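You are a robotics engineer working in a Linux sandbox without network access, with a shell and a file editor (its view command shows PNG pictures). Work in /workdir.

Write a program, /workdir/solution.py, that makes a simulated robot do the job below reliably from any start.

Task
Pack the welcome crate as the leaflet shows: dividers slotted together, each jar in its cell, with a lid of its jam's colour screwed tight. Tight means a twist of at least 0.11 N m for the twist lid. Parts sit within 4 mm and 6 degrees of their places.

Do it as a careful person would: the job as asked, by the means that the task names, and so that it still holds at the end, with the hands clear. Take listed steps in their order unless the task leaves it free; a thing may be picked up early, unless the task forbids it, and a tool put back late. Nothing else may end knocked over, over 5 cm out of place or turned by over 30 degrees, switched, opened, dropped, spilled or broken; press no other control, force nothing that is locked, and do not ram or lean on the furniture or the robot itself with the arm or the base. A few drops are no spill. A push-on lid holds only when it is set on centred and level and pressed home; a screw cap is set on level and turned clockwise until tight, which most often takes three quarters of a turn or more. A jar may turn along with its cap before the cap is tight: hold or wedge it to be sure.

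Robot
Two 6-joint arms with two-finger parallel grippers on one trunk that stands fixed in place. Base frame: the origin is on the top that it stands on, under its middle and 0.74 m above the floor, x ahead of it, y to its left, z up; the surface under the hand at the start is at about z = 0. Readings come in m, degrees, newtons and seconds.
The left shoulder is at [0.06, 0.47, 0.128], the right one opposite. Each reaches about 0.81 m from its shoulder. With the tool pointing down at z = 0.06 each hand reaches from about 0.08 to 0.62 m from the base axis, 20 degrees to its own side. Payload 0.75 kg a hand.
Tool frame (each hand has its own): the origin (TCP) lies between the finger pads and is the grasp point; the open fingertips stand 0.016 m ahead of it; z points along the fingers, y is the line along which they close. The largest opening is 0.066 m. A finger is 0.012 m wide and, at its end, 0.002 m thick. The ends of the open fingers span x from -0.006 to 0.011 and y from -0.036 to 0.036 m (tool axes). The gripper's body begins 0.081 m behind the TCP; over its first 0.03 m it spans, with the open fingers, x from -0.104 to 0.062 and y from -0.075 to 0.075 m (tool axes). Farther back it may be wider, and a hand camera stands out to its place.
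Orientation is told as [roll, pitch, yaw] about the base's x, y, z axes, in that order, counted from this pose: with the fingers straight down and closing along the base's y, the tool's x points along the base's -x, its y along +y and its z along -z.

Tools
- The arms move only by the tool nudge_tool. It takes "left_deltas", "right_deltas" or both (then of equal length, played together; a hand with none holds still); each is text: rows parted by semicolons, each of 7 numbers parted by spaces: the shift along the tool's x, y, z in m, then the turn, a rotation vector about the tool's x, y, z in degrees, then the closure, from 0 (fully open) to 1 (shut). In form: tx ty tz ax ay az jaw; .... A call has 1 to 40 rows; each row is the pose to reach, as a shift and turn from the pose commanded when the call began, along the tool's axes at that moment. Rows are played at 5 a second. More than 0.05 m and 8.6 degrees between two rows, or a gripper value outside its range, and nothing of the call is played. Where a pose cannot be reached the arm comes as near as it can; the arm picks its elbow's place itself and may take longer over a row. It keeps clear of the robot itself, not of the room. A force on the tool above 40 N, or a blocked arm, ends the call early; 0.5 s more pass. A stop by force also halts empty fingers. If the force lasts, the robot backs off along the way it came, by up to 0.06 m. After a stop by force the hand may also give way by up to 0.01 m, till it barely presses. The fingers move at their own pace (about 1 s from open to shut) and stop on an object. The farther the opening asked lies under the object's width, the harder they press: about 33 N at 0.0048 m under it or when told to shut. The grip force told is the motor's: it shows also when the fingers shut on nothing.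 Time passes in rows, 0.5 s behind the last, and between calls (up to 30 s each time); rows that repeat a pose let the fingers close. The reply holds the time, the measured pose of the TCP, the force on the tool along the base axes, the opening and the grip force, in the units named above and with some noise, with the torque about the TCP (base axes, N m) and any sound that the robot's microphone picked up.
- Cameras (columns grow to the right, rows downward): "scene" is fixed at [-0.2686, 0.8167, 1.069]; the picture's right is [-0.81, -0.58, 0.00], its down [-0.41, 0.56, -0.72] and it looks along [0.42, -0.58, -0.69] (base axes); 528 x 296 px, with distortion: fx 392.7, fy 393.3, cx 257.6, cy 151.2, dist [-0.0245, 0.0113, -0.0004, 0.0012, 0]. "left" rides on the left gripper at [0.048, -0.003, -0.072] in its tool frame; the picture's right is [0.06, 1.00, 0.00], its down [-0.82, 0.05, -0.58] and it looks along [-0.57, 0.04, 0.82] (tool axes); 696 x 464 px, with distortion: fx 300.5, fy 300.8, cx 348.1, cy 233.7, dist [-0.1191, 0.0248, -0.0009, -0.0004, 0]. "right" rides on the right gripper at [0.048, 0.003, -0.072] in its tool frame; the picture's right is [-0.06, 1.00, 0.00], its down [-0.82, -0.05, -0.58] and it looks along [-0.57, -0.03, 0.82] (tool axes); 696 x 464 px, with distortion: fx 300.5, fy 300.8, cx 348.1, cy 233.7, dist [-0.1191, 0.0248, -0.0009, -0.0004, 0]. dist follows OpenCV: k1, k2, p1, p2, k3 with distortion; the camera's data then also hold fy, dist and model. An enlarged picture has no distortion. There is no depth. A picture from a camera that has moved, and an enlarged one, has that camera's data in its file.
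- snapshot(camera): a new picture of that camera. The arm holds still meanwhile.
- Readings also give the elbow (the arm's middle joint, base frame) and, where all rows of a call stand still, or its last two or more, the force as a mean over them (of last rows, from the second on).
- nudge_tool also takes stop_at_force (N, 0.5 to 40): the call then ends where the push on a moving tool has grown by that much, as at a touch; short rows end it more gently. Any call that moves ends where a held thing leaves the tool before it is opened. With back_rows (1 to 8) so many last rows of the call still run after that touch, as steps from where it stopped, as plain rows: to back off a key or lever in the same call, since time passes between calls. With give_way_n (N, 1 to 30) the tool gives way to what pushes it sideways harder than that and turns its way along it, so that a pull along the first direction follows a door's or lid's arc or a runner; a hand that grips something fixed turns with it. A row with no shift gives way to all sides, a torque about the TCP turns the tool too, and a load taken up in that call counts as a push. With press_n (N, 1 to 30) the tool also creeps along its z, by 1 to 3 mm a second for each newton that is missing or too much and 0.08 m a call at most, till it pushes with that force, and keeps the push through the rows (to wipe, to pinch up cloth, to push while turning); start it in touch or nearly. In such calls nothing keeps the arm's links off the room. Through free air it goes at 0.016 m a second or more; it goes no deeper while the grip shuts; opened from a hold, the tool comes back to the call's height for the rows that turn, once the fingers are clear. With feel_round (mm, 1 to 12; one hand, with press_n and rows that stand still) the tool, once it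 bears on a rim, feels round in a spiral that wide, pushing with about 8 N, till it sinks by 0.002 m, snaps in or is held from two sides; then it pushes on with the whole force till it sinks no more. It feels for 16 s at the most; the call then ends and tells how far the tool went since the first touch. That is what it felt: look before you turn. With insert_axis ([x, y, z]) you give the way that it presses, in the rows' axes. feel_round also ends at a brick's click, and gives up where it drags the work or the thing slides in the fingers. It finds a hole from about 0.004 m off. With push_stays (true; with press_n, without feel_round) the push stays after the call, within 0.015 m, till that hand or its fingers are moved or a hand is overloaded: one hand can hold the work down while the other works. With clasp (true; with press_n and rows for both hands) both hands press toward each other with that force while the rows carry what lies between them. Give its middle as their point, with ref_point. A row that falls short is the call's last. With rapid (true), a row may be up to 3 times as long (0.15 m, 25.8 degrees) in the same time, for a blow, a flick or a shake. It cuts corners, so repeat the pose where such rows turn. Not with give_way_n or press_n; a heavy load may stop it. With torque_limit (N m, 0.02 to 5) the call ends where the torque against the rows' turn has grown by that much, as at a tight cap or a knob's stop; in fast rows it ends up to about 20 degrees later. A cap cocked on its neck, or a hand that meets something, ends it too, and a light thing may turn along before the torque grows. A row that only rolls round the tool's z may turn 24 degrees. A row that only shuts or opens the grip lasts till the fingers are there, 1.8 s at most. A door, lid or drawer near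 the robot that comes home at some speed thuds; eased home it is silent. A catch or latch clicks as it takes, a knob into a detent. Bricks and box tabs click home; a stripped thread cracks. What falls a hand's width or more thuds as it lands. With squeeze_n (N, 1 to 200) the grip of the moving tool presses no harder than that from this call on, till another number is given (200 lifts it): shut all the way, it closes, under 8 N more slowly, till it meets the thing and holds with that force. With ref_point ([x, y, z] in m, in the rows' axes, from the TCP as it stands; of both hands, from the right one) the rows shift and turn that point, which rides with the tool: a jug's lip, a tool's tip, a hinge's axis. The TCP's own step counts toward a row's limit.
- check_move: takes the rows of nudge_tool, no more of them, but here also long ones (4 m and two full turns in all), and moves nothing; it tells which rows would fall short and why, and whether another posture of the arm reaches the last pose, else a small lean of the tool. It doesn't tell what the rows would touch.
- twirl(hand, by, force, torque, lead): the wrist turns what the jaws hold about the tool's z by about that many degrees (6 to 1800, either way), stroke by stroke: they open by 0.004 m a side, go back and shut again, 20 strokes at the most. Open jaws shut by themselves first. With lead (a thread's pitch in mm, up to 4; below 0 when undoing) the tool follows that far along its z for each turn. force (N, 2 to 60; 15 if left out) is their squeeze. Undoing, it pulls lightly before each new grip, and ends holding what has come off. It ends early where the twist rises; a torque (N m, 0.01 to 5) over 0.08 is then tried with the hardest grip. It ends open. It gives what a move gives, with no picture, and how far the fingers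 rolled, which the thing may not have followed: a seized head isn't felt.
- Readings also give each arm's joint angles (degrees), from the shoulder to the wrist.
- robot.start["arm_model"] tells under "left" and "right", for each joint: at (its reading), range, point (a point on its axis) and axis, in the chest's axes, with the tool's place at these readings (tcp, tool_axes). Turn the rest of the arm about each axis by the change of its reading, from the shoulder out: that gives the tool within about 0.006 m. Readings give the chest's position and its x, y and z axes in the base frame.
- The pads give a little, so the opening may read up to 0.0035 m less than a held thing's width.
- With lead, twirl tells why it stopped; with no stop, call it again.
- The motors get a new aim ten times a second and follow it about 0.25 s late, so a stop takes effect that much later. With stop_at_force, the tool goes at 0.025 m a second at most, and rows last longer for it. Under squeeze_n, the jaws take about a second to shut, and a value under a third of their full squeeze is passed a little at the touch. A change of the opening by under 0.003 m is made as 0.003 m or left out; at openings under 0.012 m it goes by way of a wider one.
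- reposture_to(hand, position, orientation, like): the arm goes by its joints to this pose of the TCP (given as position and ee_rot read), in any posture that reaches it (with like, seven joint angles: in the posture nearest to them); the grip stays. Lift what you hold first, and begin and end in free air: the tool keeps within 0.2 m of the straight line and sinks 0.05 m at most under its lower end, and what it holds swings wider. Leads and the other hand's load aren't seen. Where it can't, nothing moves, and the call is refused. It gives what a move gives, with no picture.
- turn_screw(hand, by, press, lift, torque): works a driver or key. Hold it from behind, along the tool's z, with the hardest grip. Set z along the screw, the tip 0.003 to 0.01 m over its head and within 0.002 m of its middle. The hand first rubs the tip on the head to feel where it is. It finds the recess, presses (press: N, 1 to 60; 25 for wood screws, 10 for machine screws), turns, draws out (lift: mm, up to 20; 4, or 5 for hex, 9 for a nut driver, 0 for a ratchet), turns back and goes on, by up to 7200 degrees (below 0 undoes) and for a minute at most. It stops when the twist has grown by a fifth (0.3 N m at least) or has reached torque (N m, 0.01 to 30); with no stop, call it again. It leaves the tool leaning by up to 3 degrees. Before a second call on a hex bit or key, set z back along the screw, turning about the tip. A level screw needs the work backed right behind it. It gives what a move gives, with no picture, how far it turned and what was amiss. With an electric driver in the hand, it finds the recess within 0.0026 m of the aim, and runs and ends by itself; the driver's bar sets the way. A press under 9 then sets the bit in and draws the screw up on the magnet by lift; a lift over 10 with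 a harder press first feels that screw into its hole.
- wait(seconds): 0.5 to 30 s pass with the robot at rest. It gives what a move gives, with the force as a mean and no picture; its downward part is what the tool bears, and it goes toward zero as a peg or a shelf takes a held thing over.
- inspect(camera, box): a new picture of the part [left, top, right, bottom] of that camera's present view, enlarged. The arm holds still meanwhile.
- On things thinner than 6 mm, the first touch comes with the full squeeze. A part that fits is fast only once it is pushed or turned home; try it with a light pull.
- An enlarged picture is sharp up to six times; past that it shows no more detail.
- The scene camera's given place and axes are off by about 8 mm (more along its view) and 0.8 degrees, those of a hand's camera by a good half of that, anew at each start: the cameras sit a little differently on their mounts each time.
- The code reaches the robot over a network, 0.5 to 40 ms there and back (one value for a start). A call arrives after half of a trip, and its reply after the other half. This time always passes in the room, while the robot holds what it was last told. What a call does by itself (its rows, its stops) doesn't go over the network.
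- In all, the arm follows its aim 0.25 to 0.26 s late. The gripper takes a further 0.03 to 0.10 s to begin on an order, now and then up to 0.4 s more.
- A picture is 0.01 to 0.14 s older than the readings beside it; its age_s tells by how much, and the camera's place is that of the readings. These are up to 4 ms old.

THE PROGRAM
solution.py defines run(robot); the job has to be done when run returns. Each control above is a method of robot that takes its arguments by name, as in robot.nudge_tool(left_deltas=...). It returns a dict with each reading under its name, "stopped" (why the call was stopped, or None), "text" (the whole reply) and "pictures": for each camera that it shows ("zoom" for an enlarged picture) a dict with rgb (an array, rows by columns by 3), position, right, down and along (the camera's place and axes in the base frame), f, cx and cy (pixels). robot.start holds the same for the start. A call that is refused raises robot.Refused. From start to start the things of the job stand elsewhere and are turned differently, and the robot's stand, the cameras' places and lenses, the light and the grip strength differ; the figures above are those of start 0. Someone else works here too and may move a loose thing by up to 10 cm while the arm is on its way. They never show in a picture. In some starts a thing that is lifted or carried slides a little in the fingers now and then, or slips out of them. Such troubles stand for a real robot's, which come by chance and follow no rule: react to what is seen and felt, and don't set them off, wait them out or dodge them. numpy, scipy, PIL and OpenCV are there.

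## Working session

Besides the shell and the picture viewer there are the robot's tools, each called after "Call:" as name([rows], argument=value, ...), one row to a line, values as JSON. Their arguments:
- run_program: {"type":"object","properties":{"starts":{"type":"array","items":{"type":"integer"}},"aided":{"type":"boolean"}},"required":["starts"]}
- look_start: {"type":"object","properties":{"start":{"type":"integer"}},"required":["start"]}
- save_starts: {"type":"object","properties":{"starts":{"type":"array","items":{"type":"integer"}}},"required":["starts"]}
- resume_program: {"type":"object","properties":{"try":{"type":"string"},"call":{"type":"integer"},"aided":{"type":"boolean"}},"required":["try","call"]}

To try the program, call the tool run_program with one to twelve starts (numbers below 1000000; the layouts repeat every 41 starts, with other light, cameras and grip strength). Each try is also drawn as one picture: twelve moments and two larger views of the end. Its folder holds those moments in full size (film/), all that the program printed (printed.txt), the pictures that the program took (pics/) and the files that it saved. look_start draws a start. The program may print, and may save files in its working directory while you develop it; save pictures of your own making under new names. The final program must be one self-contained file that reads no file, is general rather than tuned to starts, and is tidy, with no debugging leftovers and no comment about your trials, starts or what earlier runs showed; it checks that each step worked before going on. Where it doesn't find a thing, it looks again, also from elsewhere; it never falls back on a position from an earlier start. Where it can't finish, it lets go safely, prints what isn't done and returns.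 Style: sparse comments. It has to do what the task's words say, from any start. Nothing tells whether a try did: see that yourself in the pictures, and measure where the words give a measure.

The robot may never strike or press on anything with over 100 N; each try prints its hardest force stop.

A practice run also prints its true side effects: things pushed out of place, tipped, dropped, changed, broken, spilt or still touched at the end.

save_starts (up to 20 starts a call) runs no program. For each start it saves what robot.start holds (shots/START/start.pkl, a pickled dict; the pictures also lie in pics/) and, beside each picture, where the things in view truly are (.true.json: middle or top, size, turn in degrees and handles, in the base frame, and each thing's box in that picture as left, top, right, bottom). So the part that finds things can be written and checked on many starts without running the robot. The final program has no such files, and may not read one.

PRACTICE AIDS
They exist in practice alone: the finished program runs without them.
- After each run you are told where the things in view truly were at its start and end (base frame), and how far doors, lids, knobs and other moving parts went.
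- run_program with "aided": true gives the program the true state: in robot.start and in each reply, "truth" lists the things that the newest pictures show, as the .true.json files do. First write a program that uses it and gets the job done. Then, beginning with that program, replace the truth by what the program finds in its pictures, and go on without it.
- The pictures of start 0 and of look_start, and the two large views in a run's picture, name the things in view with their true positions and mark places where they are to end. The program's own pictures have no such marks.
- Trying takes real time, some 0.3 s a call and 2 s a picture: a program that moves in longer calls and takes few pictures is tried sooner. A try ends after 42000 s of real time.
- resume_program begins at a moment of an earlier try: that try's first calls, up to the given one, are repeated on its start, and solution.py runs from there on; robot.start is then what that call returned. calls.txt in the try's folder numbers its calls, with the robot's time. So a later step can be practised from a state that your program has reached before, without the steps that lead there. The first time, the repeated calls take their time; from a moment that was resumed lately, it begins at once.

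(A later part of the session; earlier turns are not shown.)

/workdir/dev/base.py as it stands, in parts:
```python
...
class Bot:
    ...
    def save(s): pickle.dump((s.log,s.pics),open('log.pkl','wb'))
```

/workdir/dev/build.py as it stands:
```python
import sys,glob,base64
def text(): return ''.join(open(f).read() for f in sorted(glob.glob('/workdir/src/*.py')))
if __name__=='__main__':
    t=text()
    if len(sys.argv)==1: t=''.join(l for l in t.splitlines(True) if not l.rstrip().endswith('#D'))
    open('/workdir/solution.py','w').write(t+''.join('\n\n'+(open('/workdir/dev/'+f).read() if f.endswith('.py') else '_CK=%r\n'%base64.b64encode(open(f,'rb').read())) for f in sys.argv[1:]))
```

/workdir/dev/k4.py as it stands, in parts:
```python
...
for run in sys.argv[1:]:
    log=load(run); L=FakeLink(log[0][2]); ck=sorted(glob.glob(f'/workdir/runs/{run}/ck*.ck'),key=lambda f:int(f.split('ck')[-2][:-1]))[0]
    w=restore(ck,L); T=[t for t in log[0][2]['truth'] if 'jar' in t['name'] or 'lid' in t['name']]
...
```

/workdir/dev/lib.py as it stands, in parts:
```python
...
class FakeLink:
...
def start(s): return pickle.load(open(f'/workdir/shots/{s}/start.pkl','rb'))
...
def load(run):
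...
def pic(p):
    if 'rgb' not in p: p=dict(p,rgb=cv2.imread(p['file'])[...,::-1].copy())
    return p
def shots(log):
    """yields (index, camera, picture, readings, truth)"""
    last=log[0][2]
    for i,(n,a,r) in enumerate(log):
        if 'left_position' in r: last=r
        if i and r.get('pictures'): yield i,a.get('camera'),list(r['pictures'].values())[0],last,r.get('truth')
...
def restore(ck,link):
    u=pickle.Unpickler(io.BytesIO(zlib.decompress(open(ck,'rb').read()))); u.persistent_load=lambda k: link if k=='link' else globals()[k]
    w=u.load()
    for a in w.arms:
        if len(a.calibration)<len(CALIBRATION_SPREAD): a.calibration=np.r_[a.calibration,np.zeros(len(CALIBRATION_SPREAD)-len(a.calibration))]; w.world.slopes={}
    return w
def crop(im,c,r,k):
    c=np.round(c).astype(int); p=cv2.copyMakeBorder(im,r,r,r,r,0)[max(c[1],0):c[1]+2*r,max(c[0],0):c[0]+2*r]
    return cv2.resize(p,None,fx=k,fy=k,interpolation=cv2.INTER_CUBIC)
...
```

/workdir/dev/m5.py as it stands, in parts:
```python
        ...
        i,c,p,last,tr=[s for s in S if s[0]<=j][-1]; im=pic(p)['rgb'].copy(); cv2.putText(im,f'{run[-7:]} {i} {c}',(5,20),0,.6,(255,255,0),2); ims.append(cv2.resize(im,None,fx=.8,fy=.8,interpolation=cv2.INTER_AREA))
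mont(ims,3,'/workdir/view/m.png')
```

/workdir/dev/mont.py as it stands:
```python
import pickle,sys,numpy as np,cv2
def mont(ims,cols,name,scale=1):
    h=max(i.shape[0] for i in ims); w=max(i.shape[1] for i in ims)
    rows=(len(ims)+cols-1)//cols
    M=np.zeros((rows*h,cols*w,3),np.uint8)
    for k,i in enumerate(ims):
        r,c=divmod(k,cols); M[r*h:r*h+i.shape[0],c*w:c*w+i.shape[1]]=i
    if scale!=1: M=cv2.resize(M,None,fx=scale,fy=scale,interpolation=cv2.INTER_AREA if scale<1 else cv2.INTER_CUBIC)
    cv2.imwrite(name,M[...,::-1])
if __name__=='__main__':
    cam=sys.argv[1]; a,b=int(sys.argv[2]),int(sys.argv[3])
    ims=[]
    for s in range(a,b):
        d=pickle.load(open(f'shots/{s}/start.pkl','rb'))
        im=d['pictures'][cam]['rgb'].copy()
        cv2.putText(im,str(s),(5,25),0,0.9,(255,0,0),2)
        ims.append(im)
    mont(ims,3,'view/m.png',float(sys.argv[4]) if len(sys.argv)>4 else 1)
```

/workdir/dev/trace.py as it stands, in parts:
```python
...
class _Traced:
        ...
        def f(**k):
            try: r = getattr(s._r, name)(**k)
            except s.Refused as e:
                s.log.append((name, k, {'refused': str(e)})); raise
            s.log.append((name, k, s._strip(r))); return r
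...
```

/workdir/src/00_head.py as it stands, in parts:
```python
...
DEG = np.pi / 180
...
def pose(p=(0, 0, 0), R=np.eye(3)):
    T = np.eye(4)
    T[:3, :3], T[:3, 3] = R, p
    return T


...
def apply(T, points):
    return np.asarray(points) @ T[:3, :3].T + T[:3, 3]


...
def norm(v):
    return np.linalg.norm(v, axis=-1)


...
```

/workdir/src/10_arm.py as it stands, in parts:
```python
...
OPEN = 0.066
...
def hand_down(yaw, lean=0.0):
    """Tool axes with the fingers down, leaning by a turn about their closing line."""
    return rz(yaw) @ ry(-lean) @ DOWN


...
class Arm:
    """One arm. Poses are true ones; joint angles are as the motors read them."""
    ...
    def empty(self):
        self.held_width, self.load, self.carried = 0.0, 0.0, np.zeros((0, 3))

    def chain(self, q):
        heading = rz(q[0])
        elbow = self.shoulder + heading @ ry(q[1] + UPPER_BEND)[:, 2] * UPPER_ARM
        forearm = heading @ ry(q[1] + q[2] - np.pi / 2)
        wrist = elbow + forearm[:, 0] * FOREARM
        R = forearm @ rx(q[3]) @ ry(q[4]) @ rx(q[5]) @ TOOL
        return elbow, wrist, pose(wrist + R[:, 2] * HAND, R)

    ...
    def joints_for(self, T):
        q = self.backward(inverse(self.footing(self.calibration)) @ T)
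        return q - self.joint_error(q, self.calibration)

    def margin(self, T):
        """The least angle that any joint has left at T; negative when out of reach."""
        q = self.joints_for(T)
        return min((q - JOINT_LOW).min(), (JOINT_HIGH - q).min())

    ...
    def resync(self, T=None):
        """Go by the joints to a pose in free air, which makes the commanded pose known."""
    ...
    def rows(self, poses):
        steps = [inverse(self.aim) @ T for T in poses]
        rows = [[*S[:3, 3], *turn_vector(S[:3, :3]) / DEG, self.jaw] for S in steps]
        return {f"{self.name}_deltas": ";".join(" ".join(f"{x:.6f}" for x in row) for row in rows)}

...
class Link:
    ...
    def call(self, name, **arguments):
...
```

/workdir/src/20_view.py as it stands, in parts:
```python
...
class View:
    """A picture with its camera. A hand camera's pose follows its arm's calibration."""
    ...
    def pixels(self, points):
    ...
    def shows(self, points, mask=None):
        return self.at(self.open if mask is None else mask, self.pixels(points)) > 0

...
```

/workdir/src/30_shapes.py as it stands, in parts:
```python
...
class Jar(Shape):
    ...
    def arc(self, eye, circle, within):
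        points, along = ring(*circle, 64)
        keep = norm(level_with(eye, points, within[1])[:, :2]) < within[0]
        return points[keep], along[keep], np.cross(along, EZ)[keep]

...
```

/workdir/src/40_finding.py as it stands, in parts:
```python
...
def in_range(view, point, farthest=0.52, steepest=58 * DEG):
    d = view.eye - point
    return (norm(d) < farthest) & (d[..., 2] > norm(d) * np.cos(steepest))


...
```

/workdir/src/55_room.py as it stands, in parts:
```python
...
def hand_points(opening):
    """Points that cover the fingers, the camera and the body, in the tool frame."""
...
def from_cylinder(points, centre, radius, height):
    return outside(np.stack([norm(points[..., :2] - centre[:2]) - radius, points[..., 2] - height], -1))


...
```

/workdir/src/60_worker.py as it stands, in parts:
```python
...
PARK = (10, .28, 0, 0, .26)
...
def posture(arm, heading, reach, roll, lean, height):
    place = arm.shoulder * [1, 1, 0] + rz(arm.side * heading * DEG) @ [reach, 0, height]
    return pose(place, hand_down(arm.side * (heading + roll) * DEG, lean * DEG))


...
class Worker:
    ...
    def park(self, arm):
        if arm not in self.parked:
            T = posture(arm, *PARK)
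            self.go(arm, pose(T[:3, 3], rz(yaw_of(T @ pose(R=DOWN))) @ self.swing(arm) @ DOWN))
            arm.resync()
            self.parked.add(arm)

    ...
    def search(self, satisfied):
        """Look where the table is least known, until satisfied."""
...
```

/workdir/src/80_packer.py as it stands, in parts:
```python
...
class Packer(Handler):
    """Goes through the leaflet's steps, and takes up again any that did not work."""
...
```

```bash
cd /workdir && awk '/lid on/{n++} n==4' runs/022_start8/notes.txt | grep -v "  run" | sed 's/stopped in row/row/; s/: the force on the tool passed.*measured one//' | cut -c1-150 | sed -n 1,48p; grep -h "] top" runs/022_*/notes.txt | awk '{gsub(/[][]/," "); print $5, $7}' | sort -n | awk '{a[int(NR/12)]=a[int(NR/12)]" "$1"/"int($2)} END{for(i=0;i in a;i++) print a[i]}'
```

```text
[661] lid on [-0.27 -0.53 -0.05] TRUE lid [ 0.  0. 33.] t0 jar y-152 rel 203
[670] ===== tightening the lid t 888.7
[677] top [-0.37  0.14  1.52] Fz 21.6 w 37.2
[678]   tighten 260 twist -0.005 0.07 [-0.26  0.14  1.42] Fz 14.1 12 TRUE lid [ 0.  0. 31.] t0 jar y137 rel 31
[679]   tighten 268 twist -0.027 0.06 [-0.37  0.14  1.31] Fz 18.9 12 TRUE lid [ 0.  0. 31.] t0 jar y137 rel 39
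[680]   tighten 276 twist -0.010 0.06 [-0.26  0.24  1.31] Fz 19.6 12 TRUE lid [ 0.  0. 31.] t0 jar y137 rel 47
[681]   tighten 284 twist 0.016 0.07 [-0.26  0.24  1.21] Fz 18.9 12 TRUE lid [ 0.  0. 31.] t0 jar y137 rel 55
[682]   tighten 292 twist 0.037 0.11 [-0.27  0.24  1.11] Fz 19.2 12 TRUE lid [ 0.  0. 31.] t0 jar y137 rel 63
[683]   tighten 300 twist 0.022 0.1 [-0.46  0.43  0.92] Fz 22.9 12 TRUE lid [ 0.  0. 31.] t0 jar y137 rel 71
[684]   tighten 308 twist 0.021 0.08 [-0.36  0.53  0.82] Fz 22.6 12 TRUE lid [ 0.  0. 31.] t0 jar y137 rel 79
[685]   tighten 316 twist 0.029 0.07 [-0.36  0.63  0.71] Fz 23.9 12 TRUE lid [ 0.  0. 30.] t0 jar y137 rel 87
[686]   tighten 324 twist 0.078 0.17 [-0.26  0.73  0.72] Fz 24.4 12 TRUE lid [ 0.  0. 30.] t0 jar y137 rel 95
[687]   tighten 332 twist 0.093 0.18 [-0.16  0.73  0.62] Fz 19.3 12 TRUE lid [ 0.  0. 30.] t0 jar y136 rel 101
[688]   tighten 340 twist 0.066 0.1 [-0.36  0.73  0.71] Fz 17.9 12 TRUE lid [ 0.  0. 30.] t0 jar y136 rel 103
[689]   tighten 348 twist 0.140 0.21 [-0.57  0.33  0.52] Fz 27.0 14 TRUE lid [ 0.  0. 30.] t0 jar y135 rel 104
[690]   tighten 356 twist 0.104 0.16 [-0.77  0.23  0.63] Fz 17.4 14 TRUE lid [ 0.  0. 30.] t0 jar y134 rel 105
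[691]   tighten 364 twist 0.159 0.24 [-0.98  0.13  0.63] Fz 17.3 16 TRUE lid [ 0.  0. 30.] t0 jar y134 rel 110
[692] CUT ['row 3 (left hand)'] [313.76 -31.85  92.03]
[700] top [-0.36  0.73  0.52] Fz 18.9 w 37.2
[701]   tighten 372 twist 0.080 0.14 [-0.46  0.63  0.51] Fz 17.6 16 TRUE lid [ 0.  0. 30.] t0 jar y133 rel 113
[702]   tighten 380 twist 0.106 0.19 [-0.56  0.63  0.52] Fz 26.1 18 TRUE lid [ 0.  0. 30.] t0 jar y132 rel 113
[703] CUT ['row 2 (left hand)'] [314.38 -31.65  92.04]
[715] top [0.35 1.02 0.45] Fz 22.9 w 37.2
[716]   tighten 388 twist 0.060 0.14 [-0.45  0.93  0.44] Fz 15.3 16 TRUE lid [ 0.  0. 30.] t0 jar y131 rel 113
[717]   tighten 396 twist 0.103 0.18 [-0.96  0.83  0.44] Fz 21.5 18 TRUE lid [ 0.  0. 30.] t0 jar y130 rel 113
[718]   tighten 404 twist 0.124 0.2 [-1.16  0.83  0.42] Fz 21.5 18 TRUE lid [ 0.  0. 30.] t0 jar y130 rel 113
[719]   tighten 412 twist 0.149 0.25 [-1.26  0.63  0.42] Fz 25.8 18 TRUE lid [ 0.  0. 30.] t0 jar y129 rel 113
[720]   tighten 420 twist 0.106 0.19 [-1.47  0.44  0.41] Fz 22.0 18 TRUE lid [ 0.  0. 30.] t0 jar y128 rel 113
[725] top [-0.27 -0.26  0.42] Fz 30.3 w 37.4
[726] CUT ['row 3 (left hand)'] [314.37 -32.45  92.05]
[735] top [-0.57  0.63  0.51] Fz 18.3 w 37.2
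[736]   tighten 428 twist 0.151 0.25 [-0.77  0.43  0.52] Fz 26.9 16 TRUE lid [ 0.  0. 30.] t0 jar y127 rel 113
[737]   tighten 436 twist 0.098 0.18 [-0.97  0.23  0.53] Fz 21.6 16 TRUE lid [ 0.  0. 30.] t0 jar y126 rel 113
[738] CUT ['row 3 (left hand)'] [313.67 -31.95  92.03]
[750] top [-0.36  0.34  0.5 ] Fz 31.0 w 37.4
[751]   tighten 444 twist 0.116 0.18 [-0.66  0.23  0.63] Fz 28.2 16 TRUE lid [ 0.  0. 30.] t0 jar y125 rel 113
[752]   tighten 452 twist 0.113 0.19 [-1.07  0.04  0.52] Fz 16.6 16 TRUE lid [ 0.  0. 30.] t0 jar y124 rel 113
[753]   tighten 460 twist 0.136 0.19 [-1.27  0.04  0.52] Fz 25.0 18 TRUE lid [ 0.  0. 30.] t0 jar y124 rel 113
[754]   tighten 468 twist 0.109 0.22 [-1.57  0.04  0.53] Fz 25.9 18 TRUE lid [ 0.  0. 30.] t0 jar y123 rel 113
[755]   tighten 476 twist 0.176 0.26 [-1.68  0.04  0.41] Fz 30.9 18 TRUE lid [ 0.  0. 30.] t0 jar y122 rel 113
[756] TROUBLE tightening the lid the lid would not go tight
[756] ===== tightening the lid t 990.2
[760] top [ 0.03 -0.06  0.51] Fz 22.9 w 37.2
[761]   tighten 260 twist 0.119 0.2 [-0.07 -0.07  0.43] Fz 23.8 12 TRUE lid [ 0.  0. 30.] t0 jar y121 rel 113
[762]   tighten 268 twist 0.061 0.13 [-0.97  0.03  0.34] Fz 15.2 12 TRUE lid [ 0.  0. 30.] t0 jar y121 rel 113
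[763]   tighten 276 twist 0.121 0.2 [-1.47 -0.07  0.24] Fz 22.8 12 TRUE lid [ 0.  0. 30.] t0 jar y120 rel 113
[764]   tighten 284 twist 0.098 0.17 [-1.88 -0.16  0.63] Fz 17.5 14 TRUE lid [ 0.  0. 30.] t0 jar y120 rel 113
[765]   tighten 292 twist 0.145 0.22 [-1.98  0.04  0.62] Fz 21.6 16 TRUE lid [ 0.  1. 30.] t0 jar y119 rel 113
 0.04/29 0.16/27 0.17/27 0.21/16 0.25/23 0.25/24 0.26/16 0.27/20 0.27/27 0.27/27 0.31/26
 0.31/32 0.32/1 0.32/28 0.33/24 0.34/13 0.34/25 0.35/22 0.41/30 0.42/16 0.42/17 0.42/21 0.42/30
 0.42/30 0.43/20 0.44/16 0.45/22 0.46/18 0.46/20 0.46/23 0.47/32 0.5/17 0.5/31 0.51/14 0.51/18
 0.51/22 0.51/23 0.52/15 0.52/15 0.52/18 0.52/18 0.52/18 0.52/19 0.52/27 0.53/-3 0.53/11 0.53/18
 0.53/20 0.54/-5 0.54/14 0.54/26 0.55/-3 0.55/1 0.55/19 0.57/-2 0.58/23 0.59/23 0.6/15 0.6/27
 0.61/22 0.62/12 0.62/15 0.62/17 0.63/23 0.64/18 0.64/25 0.64/25 0.68/21 0.7/23 0.7/23 0.71/-2
 0.72/20 0.72/20 0.72/24 0.72/26 0.72/30 0.73/21 0.73/29 0.75/26 0.76/-6 0.8/21 0.82/26 0.83/27
 0.85/17 0.86/25 0.86/33 0.89/26 0.91/19 0.92/27 0.92/28 0.94/21 0.96/25 0.98/24 1.07/10 1.14/18
 1.22/32 1.26/25 1.39/32 1.45/31 1.52/21 1.58/36 1.72/31 2.05/32 2.17/33 3.12/12
```

```bash
cd /workdir && grep -n -B16 -m1 "TROUBLE" runs/022_start38/notes.txt | cut -c1-160; python - <<'E'
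import pickle
log=pickle.load(open('/workdir/runs/022_start38/log.pkl','rb'))
k=0
for i,(n,a,r) in enumerate(log):
    if n=='check_move' and 'short' in r['text'] and k<3: print(i,r['text'][:600]); k+=1
E
```

```text
231-[477]   lower [-0.45 -1.33  0.81] Fz 5.4
232-[478]   lower [-1.05 -0.9   1.75] Fz 5.1
233-[479]   lower [-1.14 -1.37  1.51] Fz 4.7
234-[485] grab lid left -10 [-0.16 -0.17  0.23] width 47.5
235-[488] in hand lid 0.97 0.76 [ 0.19  0.04 -0.54] [-0.77  0.39 -0.13] doubt [0.13 0.08 0.24 0.75 1.29 0.99] w 47.5 TRUE [-4.1 -1.3 -1.1] tilt 0
236-[492] in hand lid 0.97 0.78 [-0.21 -0.17  0.68] [ 0.35 -0.96  0.06] doubt [0.13 0.08 0.22 0.66 1.11 0.99] w 47.5 TRUE [-2.9  2.7 -1. ] tilt 0
237-[493]   lower [-1.25 -0.14  0.43] Fz -0.8
238-[494]   lower [-1.05  0.8  -0.84] Fz 4.8
239-[495]   lower [-0.53  0.59 -1.03] Fz 1.3
240-[505] measure lid 1.00 1.00 [-0.43 -0.71  0.89] 2.257326876086003e-18 doubt [0.15 0.14 3.98]
241-[508] measure lid 1.00 1.00 [-0.11  0.01  0.42] 4.809918263762505e-18 doubt [0.11 0.11 3.98]
242-[509]   lower [-0.34 -0.39 -2.5 ] Fz 0.7
243-[510]   lower [ 0.49 -0.85 -4.15] Fz 0.2
244-[511]   lower [ 0.82 -1.11 -2.92] Fz 6.3
245-[517] grab lid right 10 [-1.12 -0.4  -3.05] width 47.8
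246-[520] in hand lid 1.00 0.79 [ 1.36  0.17 -0.52] [-0.21 -0.32  0.04] doubt [0.15 0.08 0.33 0.6  0.72 0.98] w 47.8 TRUE [-1.2 -2.6  0.7] tilt 0
247:[526] TROUBLE damson lid the right arm cannot get the lid to its place
521 right hand would fall short: row 21, 22, 23, 24, 25, 26, 27, 28 (row 21: the arm would meet the robot's body; short by 0.021 m and 0.0 degrees; another posture of the arm reaches the last pose)
522 right hand would fall short: row 20, 21, 22, 23, 24, 25, 26, 27, 28 (row 20: the arm would meet the robot's body; short by 0.023 m and 0.0 degrees; another posture of the arm reaches the last pose)
523 right hand would fall short: row 21, 22, 23, 24, 25, 26, 27, 28 (row 21: the arm would meet the robot's body; short by 0.037 m and 0.0 degrees; another posture of the arm reaches the last pose)
```

```bash
cd /workdir/dev && cat > m7.py <<'E'
from lib import *
# crops of all pictures that show a true point: run x y z from to
run=sys.argv[1]; P=np.array(list(map(float,sys.argv[2:5]))); a,b=map(int,sys.argv[5:7]); r=int(sys.argv[7]) if len(sys.argv)>7 else 70
log=load(run); L=FakeLink(log[0][2]); cks=sorted(glob.glob(f'/workdir/runs/{run}/ck*.ck'),key=lambda f:int(f.split('ck')[-2][:-1]))
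w=restore([c for c in cks if int(c.split('ck')[-2][:-1])<=a][-1],L); ims=[]
for i,c,p,last,tr in shots(log):
    if a<=i<=b and len(ims)<18:
        L.last=last; arm=w.arms[c=='right']; arm.empty(); v=View(pic(p),arm)
        if v.shows([P])[0] and in_range(v,P):
            im=crop(v.rgb,v.pixels(P),r,2); cv2.putText(im,f'{i}',(5,20),0,.6,(255,255,0),2); ims.append(im)
mont(ims,6,'/workdir/view/m.png')
E
python m7.py 022_start3 0.267 0.227 0.026 457 700
```

```text
(no output)
```

View /workdir/view/m.png

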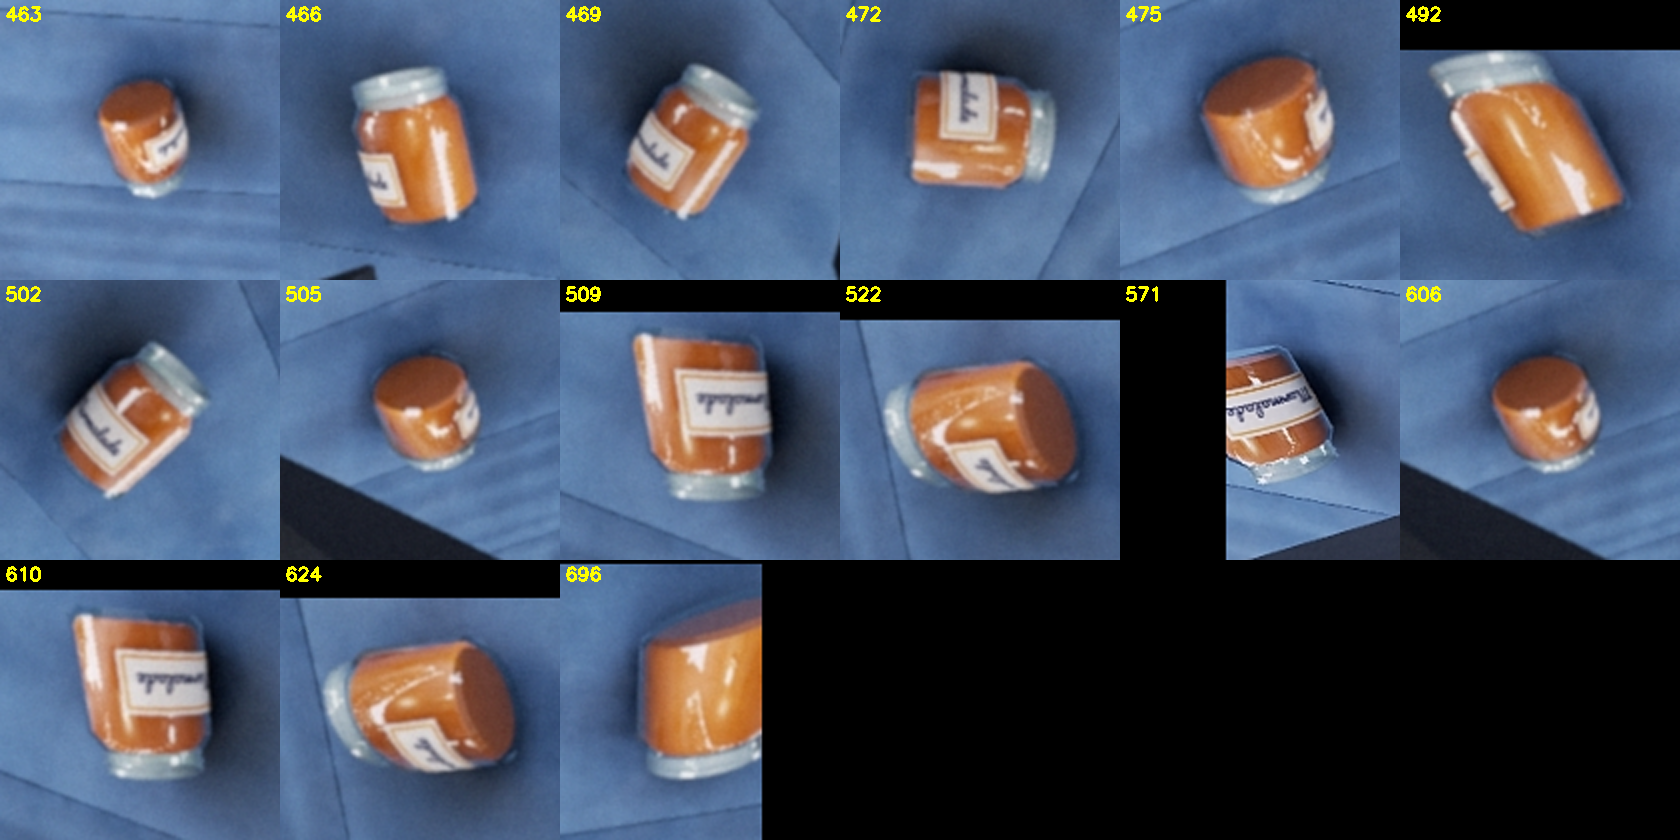

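```bash
cd /workdir && cat > dev/g1.py <<'E'
import re
def run(robot):
    w=Packer(robot); rng=np.random.default_rng(0); out=[]
    for arm in w.arms: arm.resync(); w.park(arm)
    for arm in w.arms[1:]:
      for centre,n in (((0.08,0.0),150),((0.12,-0.4),70)):
        for _ in range(n):
            poses=[]; v=None
            while len(poses)<16:
                if v is None:
                    u=np.r_[np.array(centre)+rng.uniform(-.2,.2,2),rng.uniform(.01,.2),rng.uniform(-np.pi,np.pi),rng.choice([0,0,1])*rng.uniform(-.8,.8)]
                else: u=v+rng.normal(0,1,5)*[.025,.025,.02,.3,.1*(v[4]!=0)]
                T=pose(u[:3],hand_down(u[3],u[4]))
                if arm.margin(T)>2*DEG and .01<u[2]<.22 and abs(u[4])<.9 and np.abs(u[:2]-centre).max()<.22 and u[0]>-.06 and (v is None or abs(arm.joints_for(T)[5]-arm.joints_for(poses[-1])[5])<1.5):
                    poses.append(T); v=u
            first=posture(arm,*PARK); way=arm.arc(first,pose([.25,-.15,.22],poses[0][:3,:3]))[::2]+[pose([.25,-.15,.22],poses[0][:3,:3])]
            try: t=w.link.call('check_move',**arm.rows(way+poses))['text']
            except Trouble as e: continue
            m=re.search(r'fall short: row ([\d, ]+) \((.*)',t); bad=[int(x)-1-len(way) for x in m.group(1).split(',')] if m else []
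            out.append((arm.name,poses,bad,m and m.group(2)))
    pickle.dump(out,open('body.pkl','wb')); print(len(out))
E
python dev/build.py g1.py trace.py
```

```text
(no output)
```

Call:
run_program(starts=[38])

```text
start 38: the program ran to its end; ended at 17 s after 226 calls; force stops 0; side effects: none; picture: runs/023_start38/film.png
truly, at the start (base frame, m): welcome crate middle [0.235, 0.154, 0.023], turned 28.0 degrees; long divider middle [0.398, -0.025, 0.027], turned -89.0 degrees; short divider middle [0.358, -0.026, 0.027], turned -89.0 degrees; short divider middle [0.318, -0.026, 0.027], turned -89.0 degrees; small damson jam jar middle [0.512, 0.4, 0.033], turned 75.0 degrees; small damson jam jar middle [0.273, 0.456, 0.033], turned 48.0 degrees; small gooseberry jam jar middle [0.367, 0.401, 0.033], turned 45.0 degrees; small gooseberry jam jar middle [0.137, 0.334, 0.033], turned -171.0 degrees; small marmalade jar middle [0.458, 0.189, 0.033], turned 24.0 degrees; small marmalade jar middle [0.266, 0.338, 0.033], turned 151.0 degrees; twist lid middle [0.073, 0.092, 0.006], turned 11.0 degrees; twist lid middle [0.546, -0.087, 0.006], turned 56.0 degrees; twist lid middle [0.453, -0.172, 0.006], turned -169.0 degrees; twist lid middle [0.274, -0.224, 0.006], turned -93.0 degrees; twist lid middle [0.286, -0.369, 0.006], turned -50.0 degrees; twist lid middle [0.089, -0.226, 0.006], turned -8.0 degrees
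truly, at the end (base frame, m): welcome crate middle [0.235, 0.154, 0.023], turned 28.0 degrees; long divider middle [0.398, -0.025, 0.027], turned -89.0 degrees; short divider middle [0.358, -0.026, 0.027], turned -89.0 degrees; short divider middle [0.318, -0.026, 0.027], turned -89.0 degrees; small damson jam jar middle [0.512, 0.4, 0.033], turned 75.0 degrees; small damson jam jar middle [0.273, 0.456, 0.033], turned 48.0 degrees; small gooseberry jam jar middle [0.367, 0.401, 0.033], turned 45.0 degrees; small gooseberry jam jar middle [0.137, 0.334, 0.033], turned -171.0 degrees; small marmalade jar middle [0.458, 0.189, 0.033], turned 24.0 degrees; small marmalade jar middle [0.266, 0.338, 0.033], turned 151.0 degrees; twist lid middle [0.073, 0.092, 0.006], turned 11.0 degrees; twist lid middle [0.546, -0.087, 0.006], turned 56.0 degrees; twist lid middle [0.453, -0.172, 0.006], turned -169.0 degrees; twist lid middle [0.274, -0.224, 0.006], turned -93.0 degrees; twist lid middle [0.286, -0.369, 0.006], turned -50.0 degrees; twist lid middle [0.089, -0.226, 0.006], turned -8.0 degrees
216
```

```bash
cd /workdir/dev; cat > g2.py <<'E'
from lib import *
def note(*a): pass
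D=pickle.load(open('/workdir/runs/023_start38/body.pkl','rb')); L=FakeLink(start(38)); arm=Arm(L,'right')
import collections
print(collections.Counter((r or '').split(':')[1].split(';')[0] if r else None for *_,r in D))
X=[]
for n,poses,bad,why in D:
    if bad and min(bad)<0: continue
    for k,T in enumerate(poses):
        if k in bad and (k-1 in bad): continue     # only first of a run
        if k not in bad and (k-1 in bad) and 0: continue
        X.append((T,k in bad))
print(len(X),sum(b for _,b in X))
HP=hand_points(OPEN); rows=[]
for T,b in X:
    q=arm.joints_for(T); e,wr,_=arm.chain(q); P=apply(T,HP)
    fore=wr+(e-wr)*np.linspace(0,1,20)[:,None]; ax=wr+(T[:3,3]-wr)*np.linspace(0,1,20)[:,None]
    rows.append((b,norm(P[:,:2]).min(),norm(fore[:,:2]).min(),norm(ax[:,:2]).min(),from_cylinder(P,arm.shoulder,0.0,.17).min(),from_cylinder(P,arm.shoulder,.1,.02).min(),*T[:3,3],q[5],T[2,2]))
R=np.array(rows); np.save('/tmp/body.npy',R)
far=R[:,4]>.2
def table(col,sel,edges):
    for a,b in zip(edges,edges[1:]):
        m=sel&(R[:,col]>=a)&(R[:,col]<b); print('%.3f:%d/%d'%(a,R[m,0].sum(),m.sum()),end=' ')
    print()
print('hand pts to pole'); table(1,far,np.arange(0,.2,.01))
print('axis to pole'); table(3,far,np.arange(0,.24,.01))
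print('hand to base axis'); table(4,R[:,1]>.17,np.arange(0,.2,.01))
m=far&(R[:,0]>0)&(R[:,1]>.085); print(R[m][:20,[1,2,3,6,7,8,9,10]])
E
python g2.py
```

```text
Counter({None: 85, " the arm would meet the robot's body": 79, ' joint 6 at its end (1 is at the shoulder)': 48, ' joint 1 at its end (1 is at the shoulder)': 2, ' joint 5 at its end (1 is at the shoulder)': 1, ' joint 1, 6 at its end (1 is at the shoulder)': 1})
2153 138
hand pts to pole
0.000:46/145 0.010:15/64 0.020:8/75 0.030:3/44 0.040:4/75 0.050:0/62 0.060:0/76 0.070:0/70 0.080:0/66 0.090:1/61 0.100:0/89 0.110:2/76 0.120:0/77 0.130:1/54 0.140:0/65 0.150:2/60 0.160:2/66 0.170:1/48 0.180:1/42 
axis to pole
0.000:3/7 0.010:1/4 0.020:7/10 0.030:3/9 0.040:10/25 0.050:9/27 0.060:11/30 0.070:8/42 0.080:9/45 0.090:4/55 0.100:4/58 0.110:4/56 0.120:2/71 0.130:1/61 0.140:0/67 0.150:0/67 0.160:0/57 0.170:0/77 0.180:2/76 0.190:0/81 0.200:2/55 0.210:1/78 0.220:0/56 
hand to base axis
0.000:4/5 0.010:2/5 0.020:5/12 0.030:6/12 0.040:4/13 0.050:5/24 0.060:5/23 0.070:3/25 0.080:3/31 0.090:3/29 0.100:3/35 0.110:1/22 0.120:0/28 0.130:0/18 0.140:0/19 0.150:0/23 0.160:0/18 0.170:1/20 0.180:0/19 
[[ 0.15  0.23  0.23  0.16 -0.17  0.03 -2.2  -1.  ]
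 [ 0.11  0.19  0.19  0.13 -0.14  0.05 -2.54 -1.  ]
 [ 0.21  0.29  0.29  0.21 -0.2   0.15 -2.33 -1.  ]
 [ 0.14  0.22  0.22  0.13 -0.18  0.21 -2.12 -1.  ]
 [ 0.11  0.19  0.19  0.1  -0.15  0.11 -2.27 -1.  ]
 [ 0.24  0.32  0.32  0.28 -0.16  0.06 -2.54 -1.  ]
 [ 0.17  0.3   0.21  0.17 -0.12  0.15 -2.39 -0.73]
 [ 0.15  0.26  0.26  0.26 -0.06  0.13 -2.24 -1.  ]
 [ 0.1   0.2   0.2   0.2  -0.04  0.19 -2.12 -1.  ]
 [ 0.17  0.25  0.25  0.17 -0.18  0.16 -2.3  -1.  ]
 [ 0.3   0.37  0.37  0.29 -0.24  0.05 -2.61 -1.  ]
 [ 0.28  0.38  0.35  0.25 -0.25  0.04 -2.77 -0.94]
 [ 0.19  0.27  0.26  0.17 -0.2   0.12 -2.6  -0.98]
 [ 0.3   0.38  0.39  0.32 -0.21  0.13 -2.67 -1.  ]
 [ 0.16  0.24  0.24 -0.04 -0.24  0.2  -1.7  -1.  ]]
```

```bash
cd /workdir && ls && wc -l src/*
```

```text
bak
dev
pics
runs
shots
solution.py
src
start0
view
   112 src/00_head.py
   292 src/10_arm.py
   127 src/20_view.py
   189 src/30_shapes.py
   169 src/40_finding.py
   124 src/50_world.py
   124 src/55_room.py
   266 src/60_worker.py
   232 src/65_plan.py
   360 src/70_handling.py
   157 src/80_packer.py
  2152 total
```

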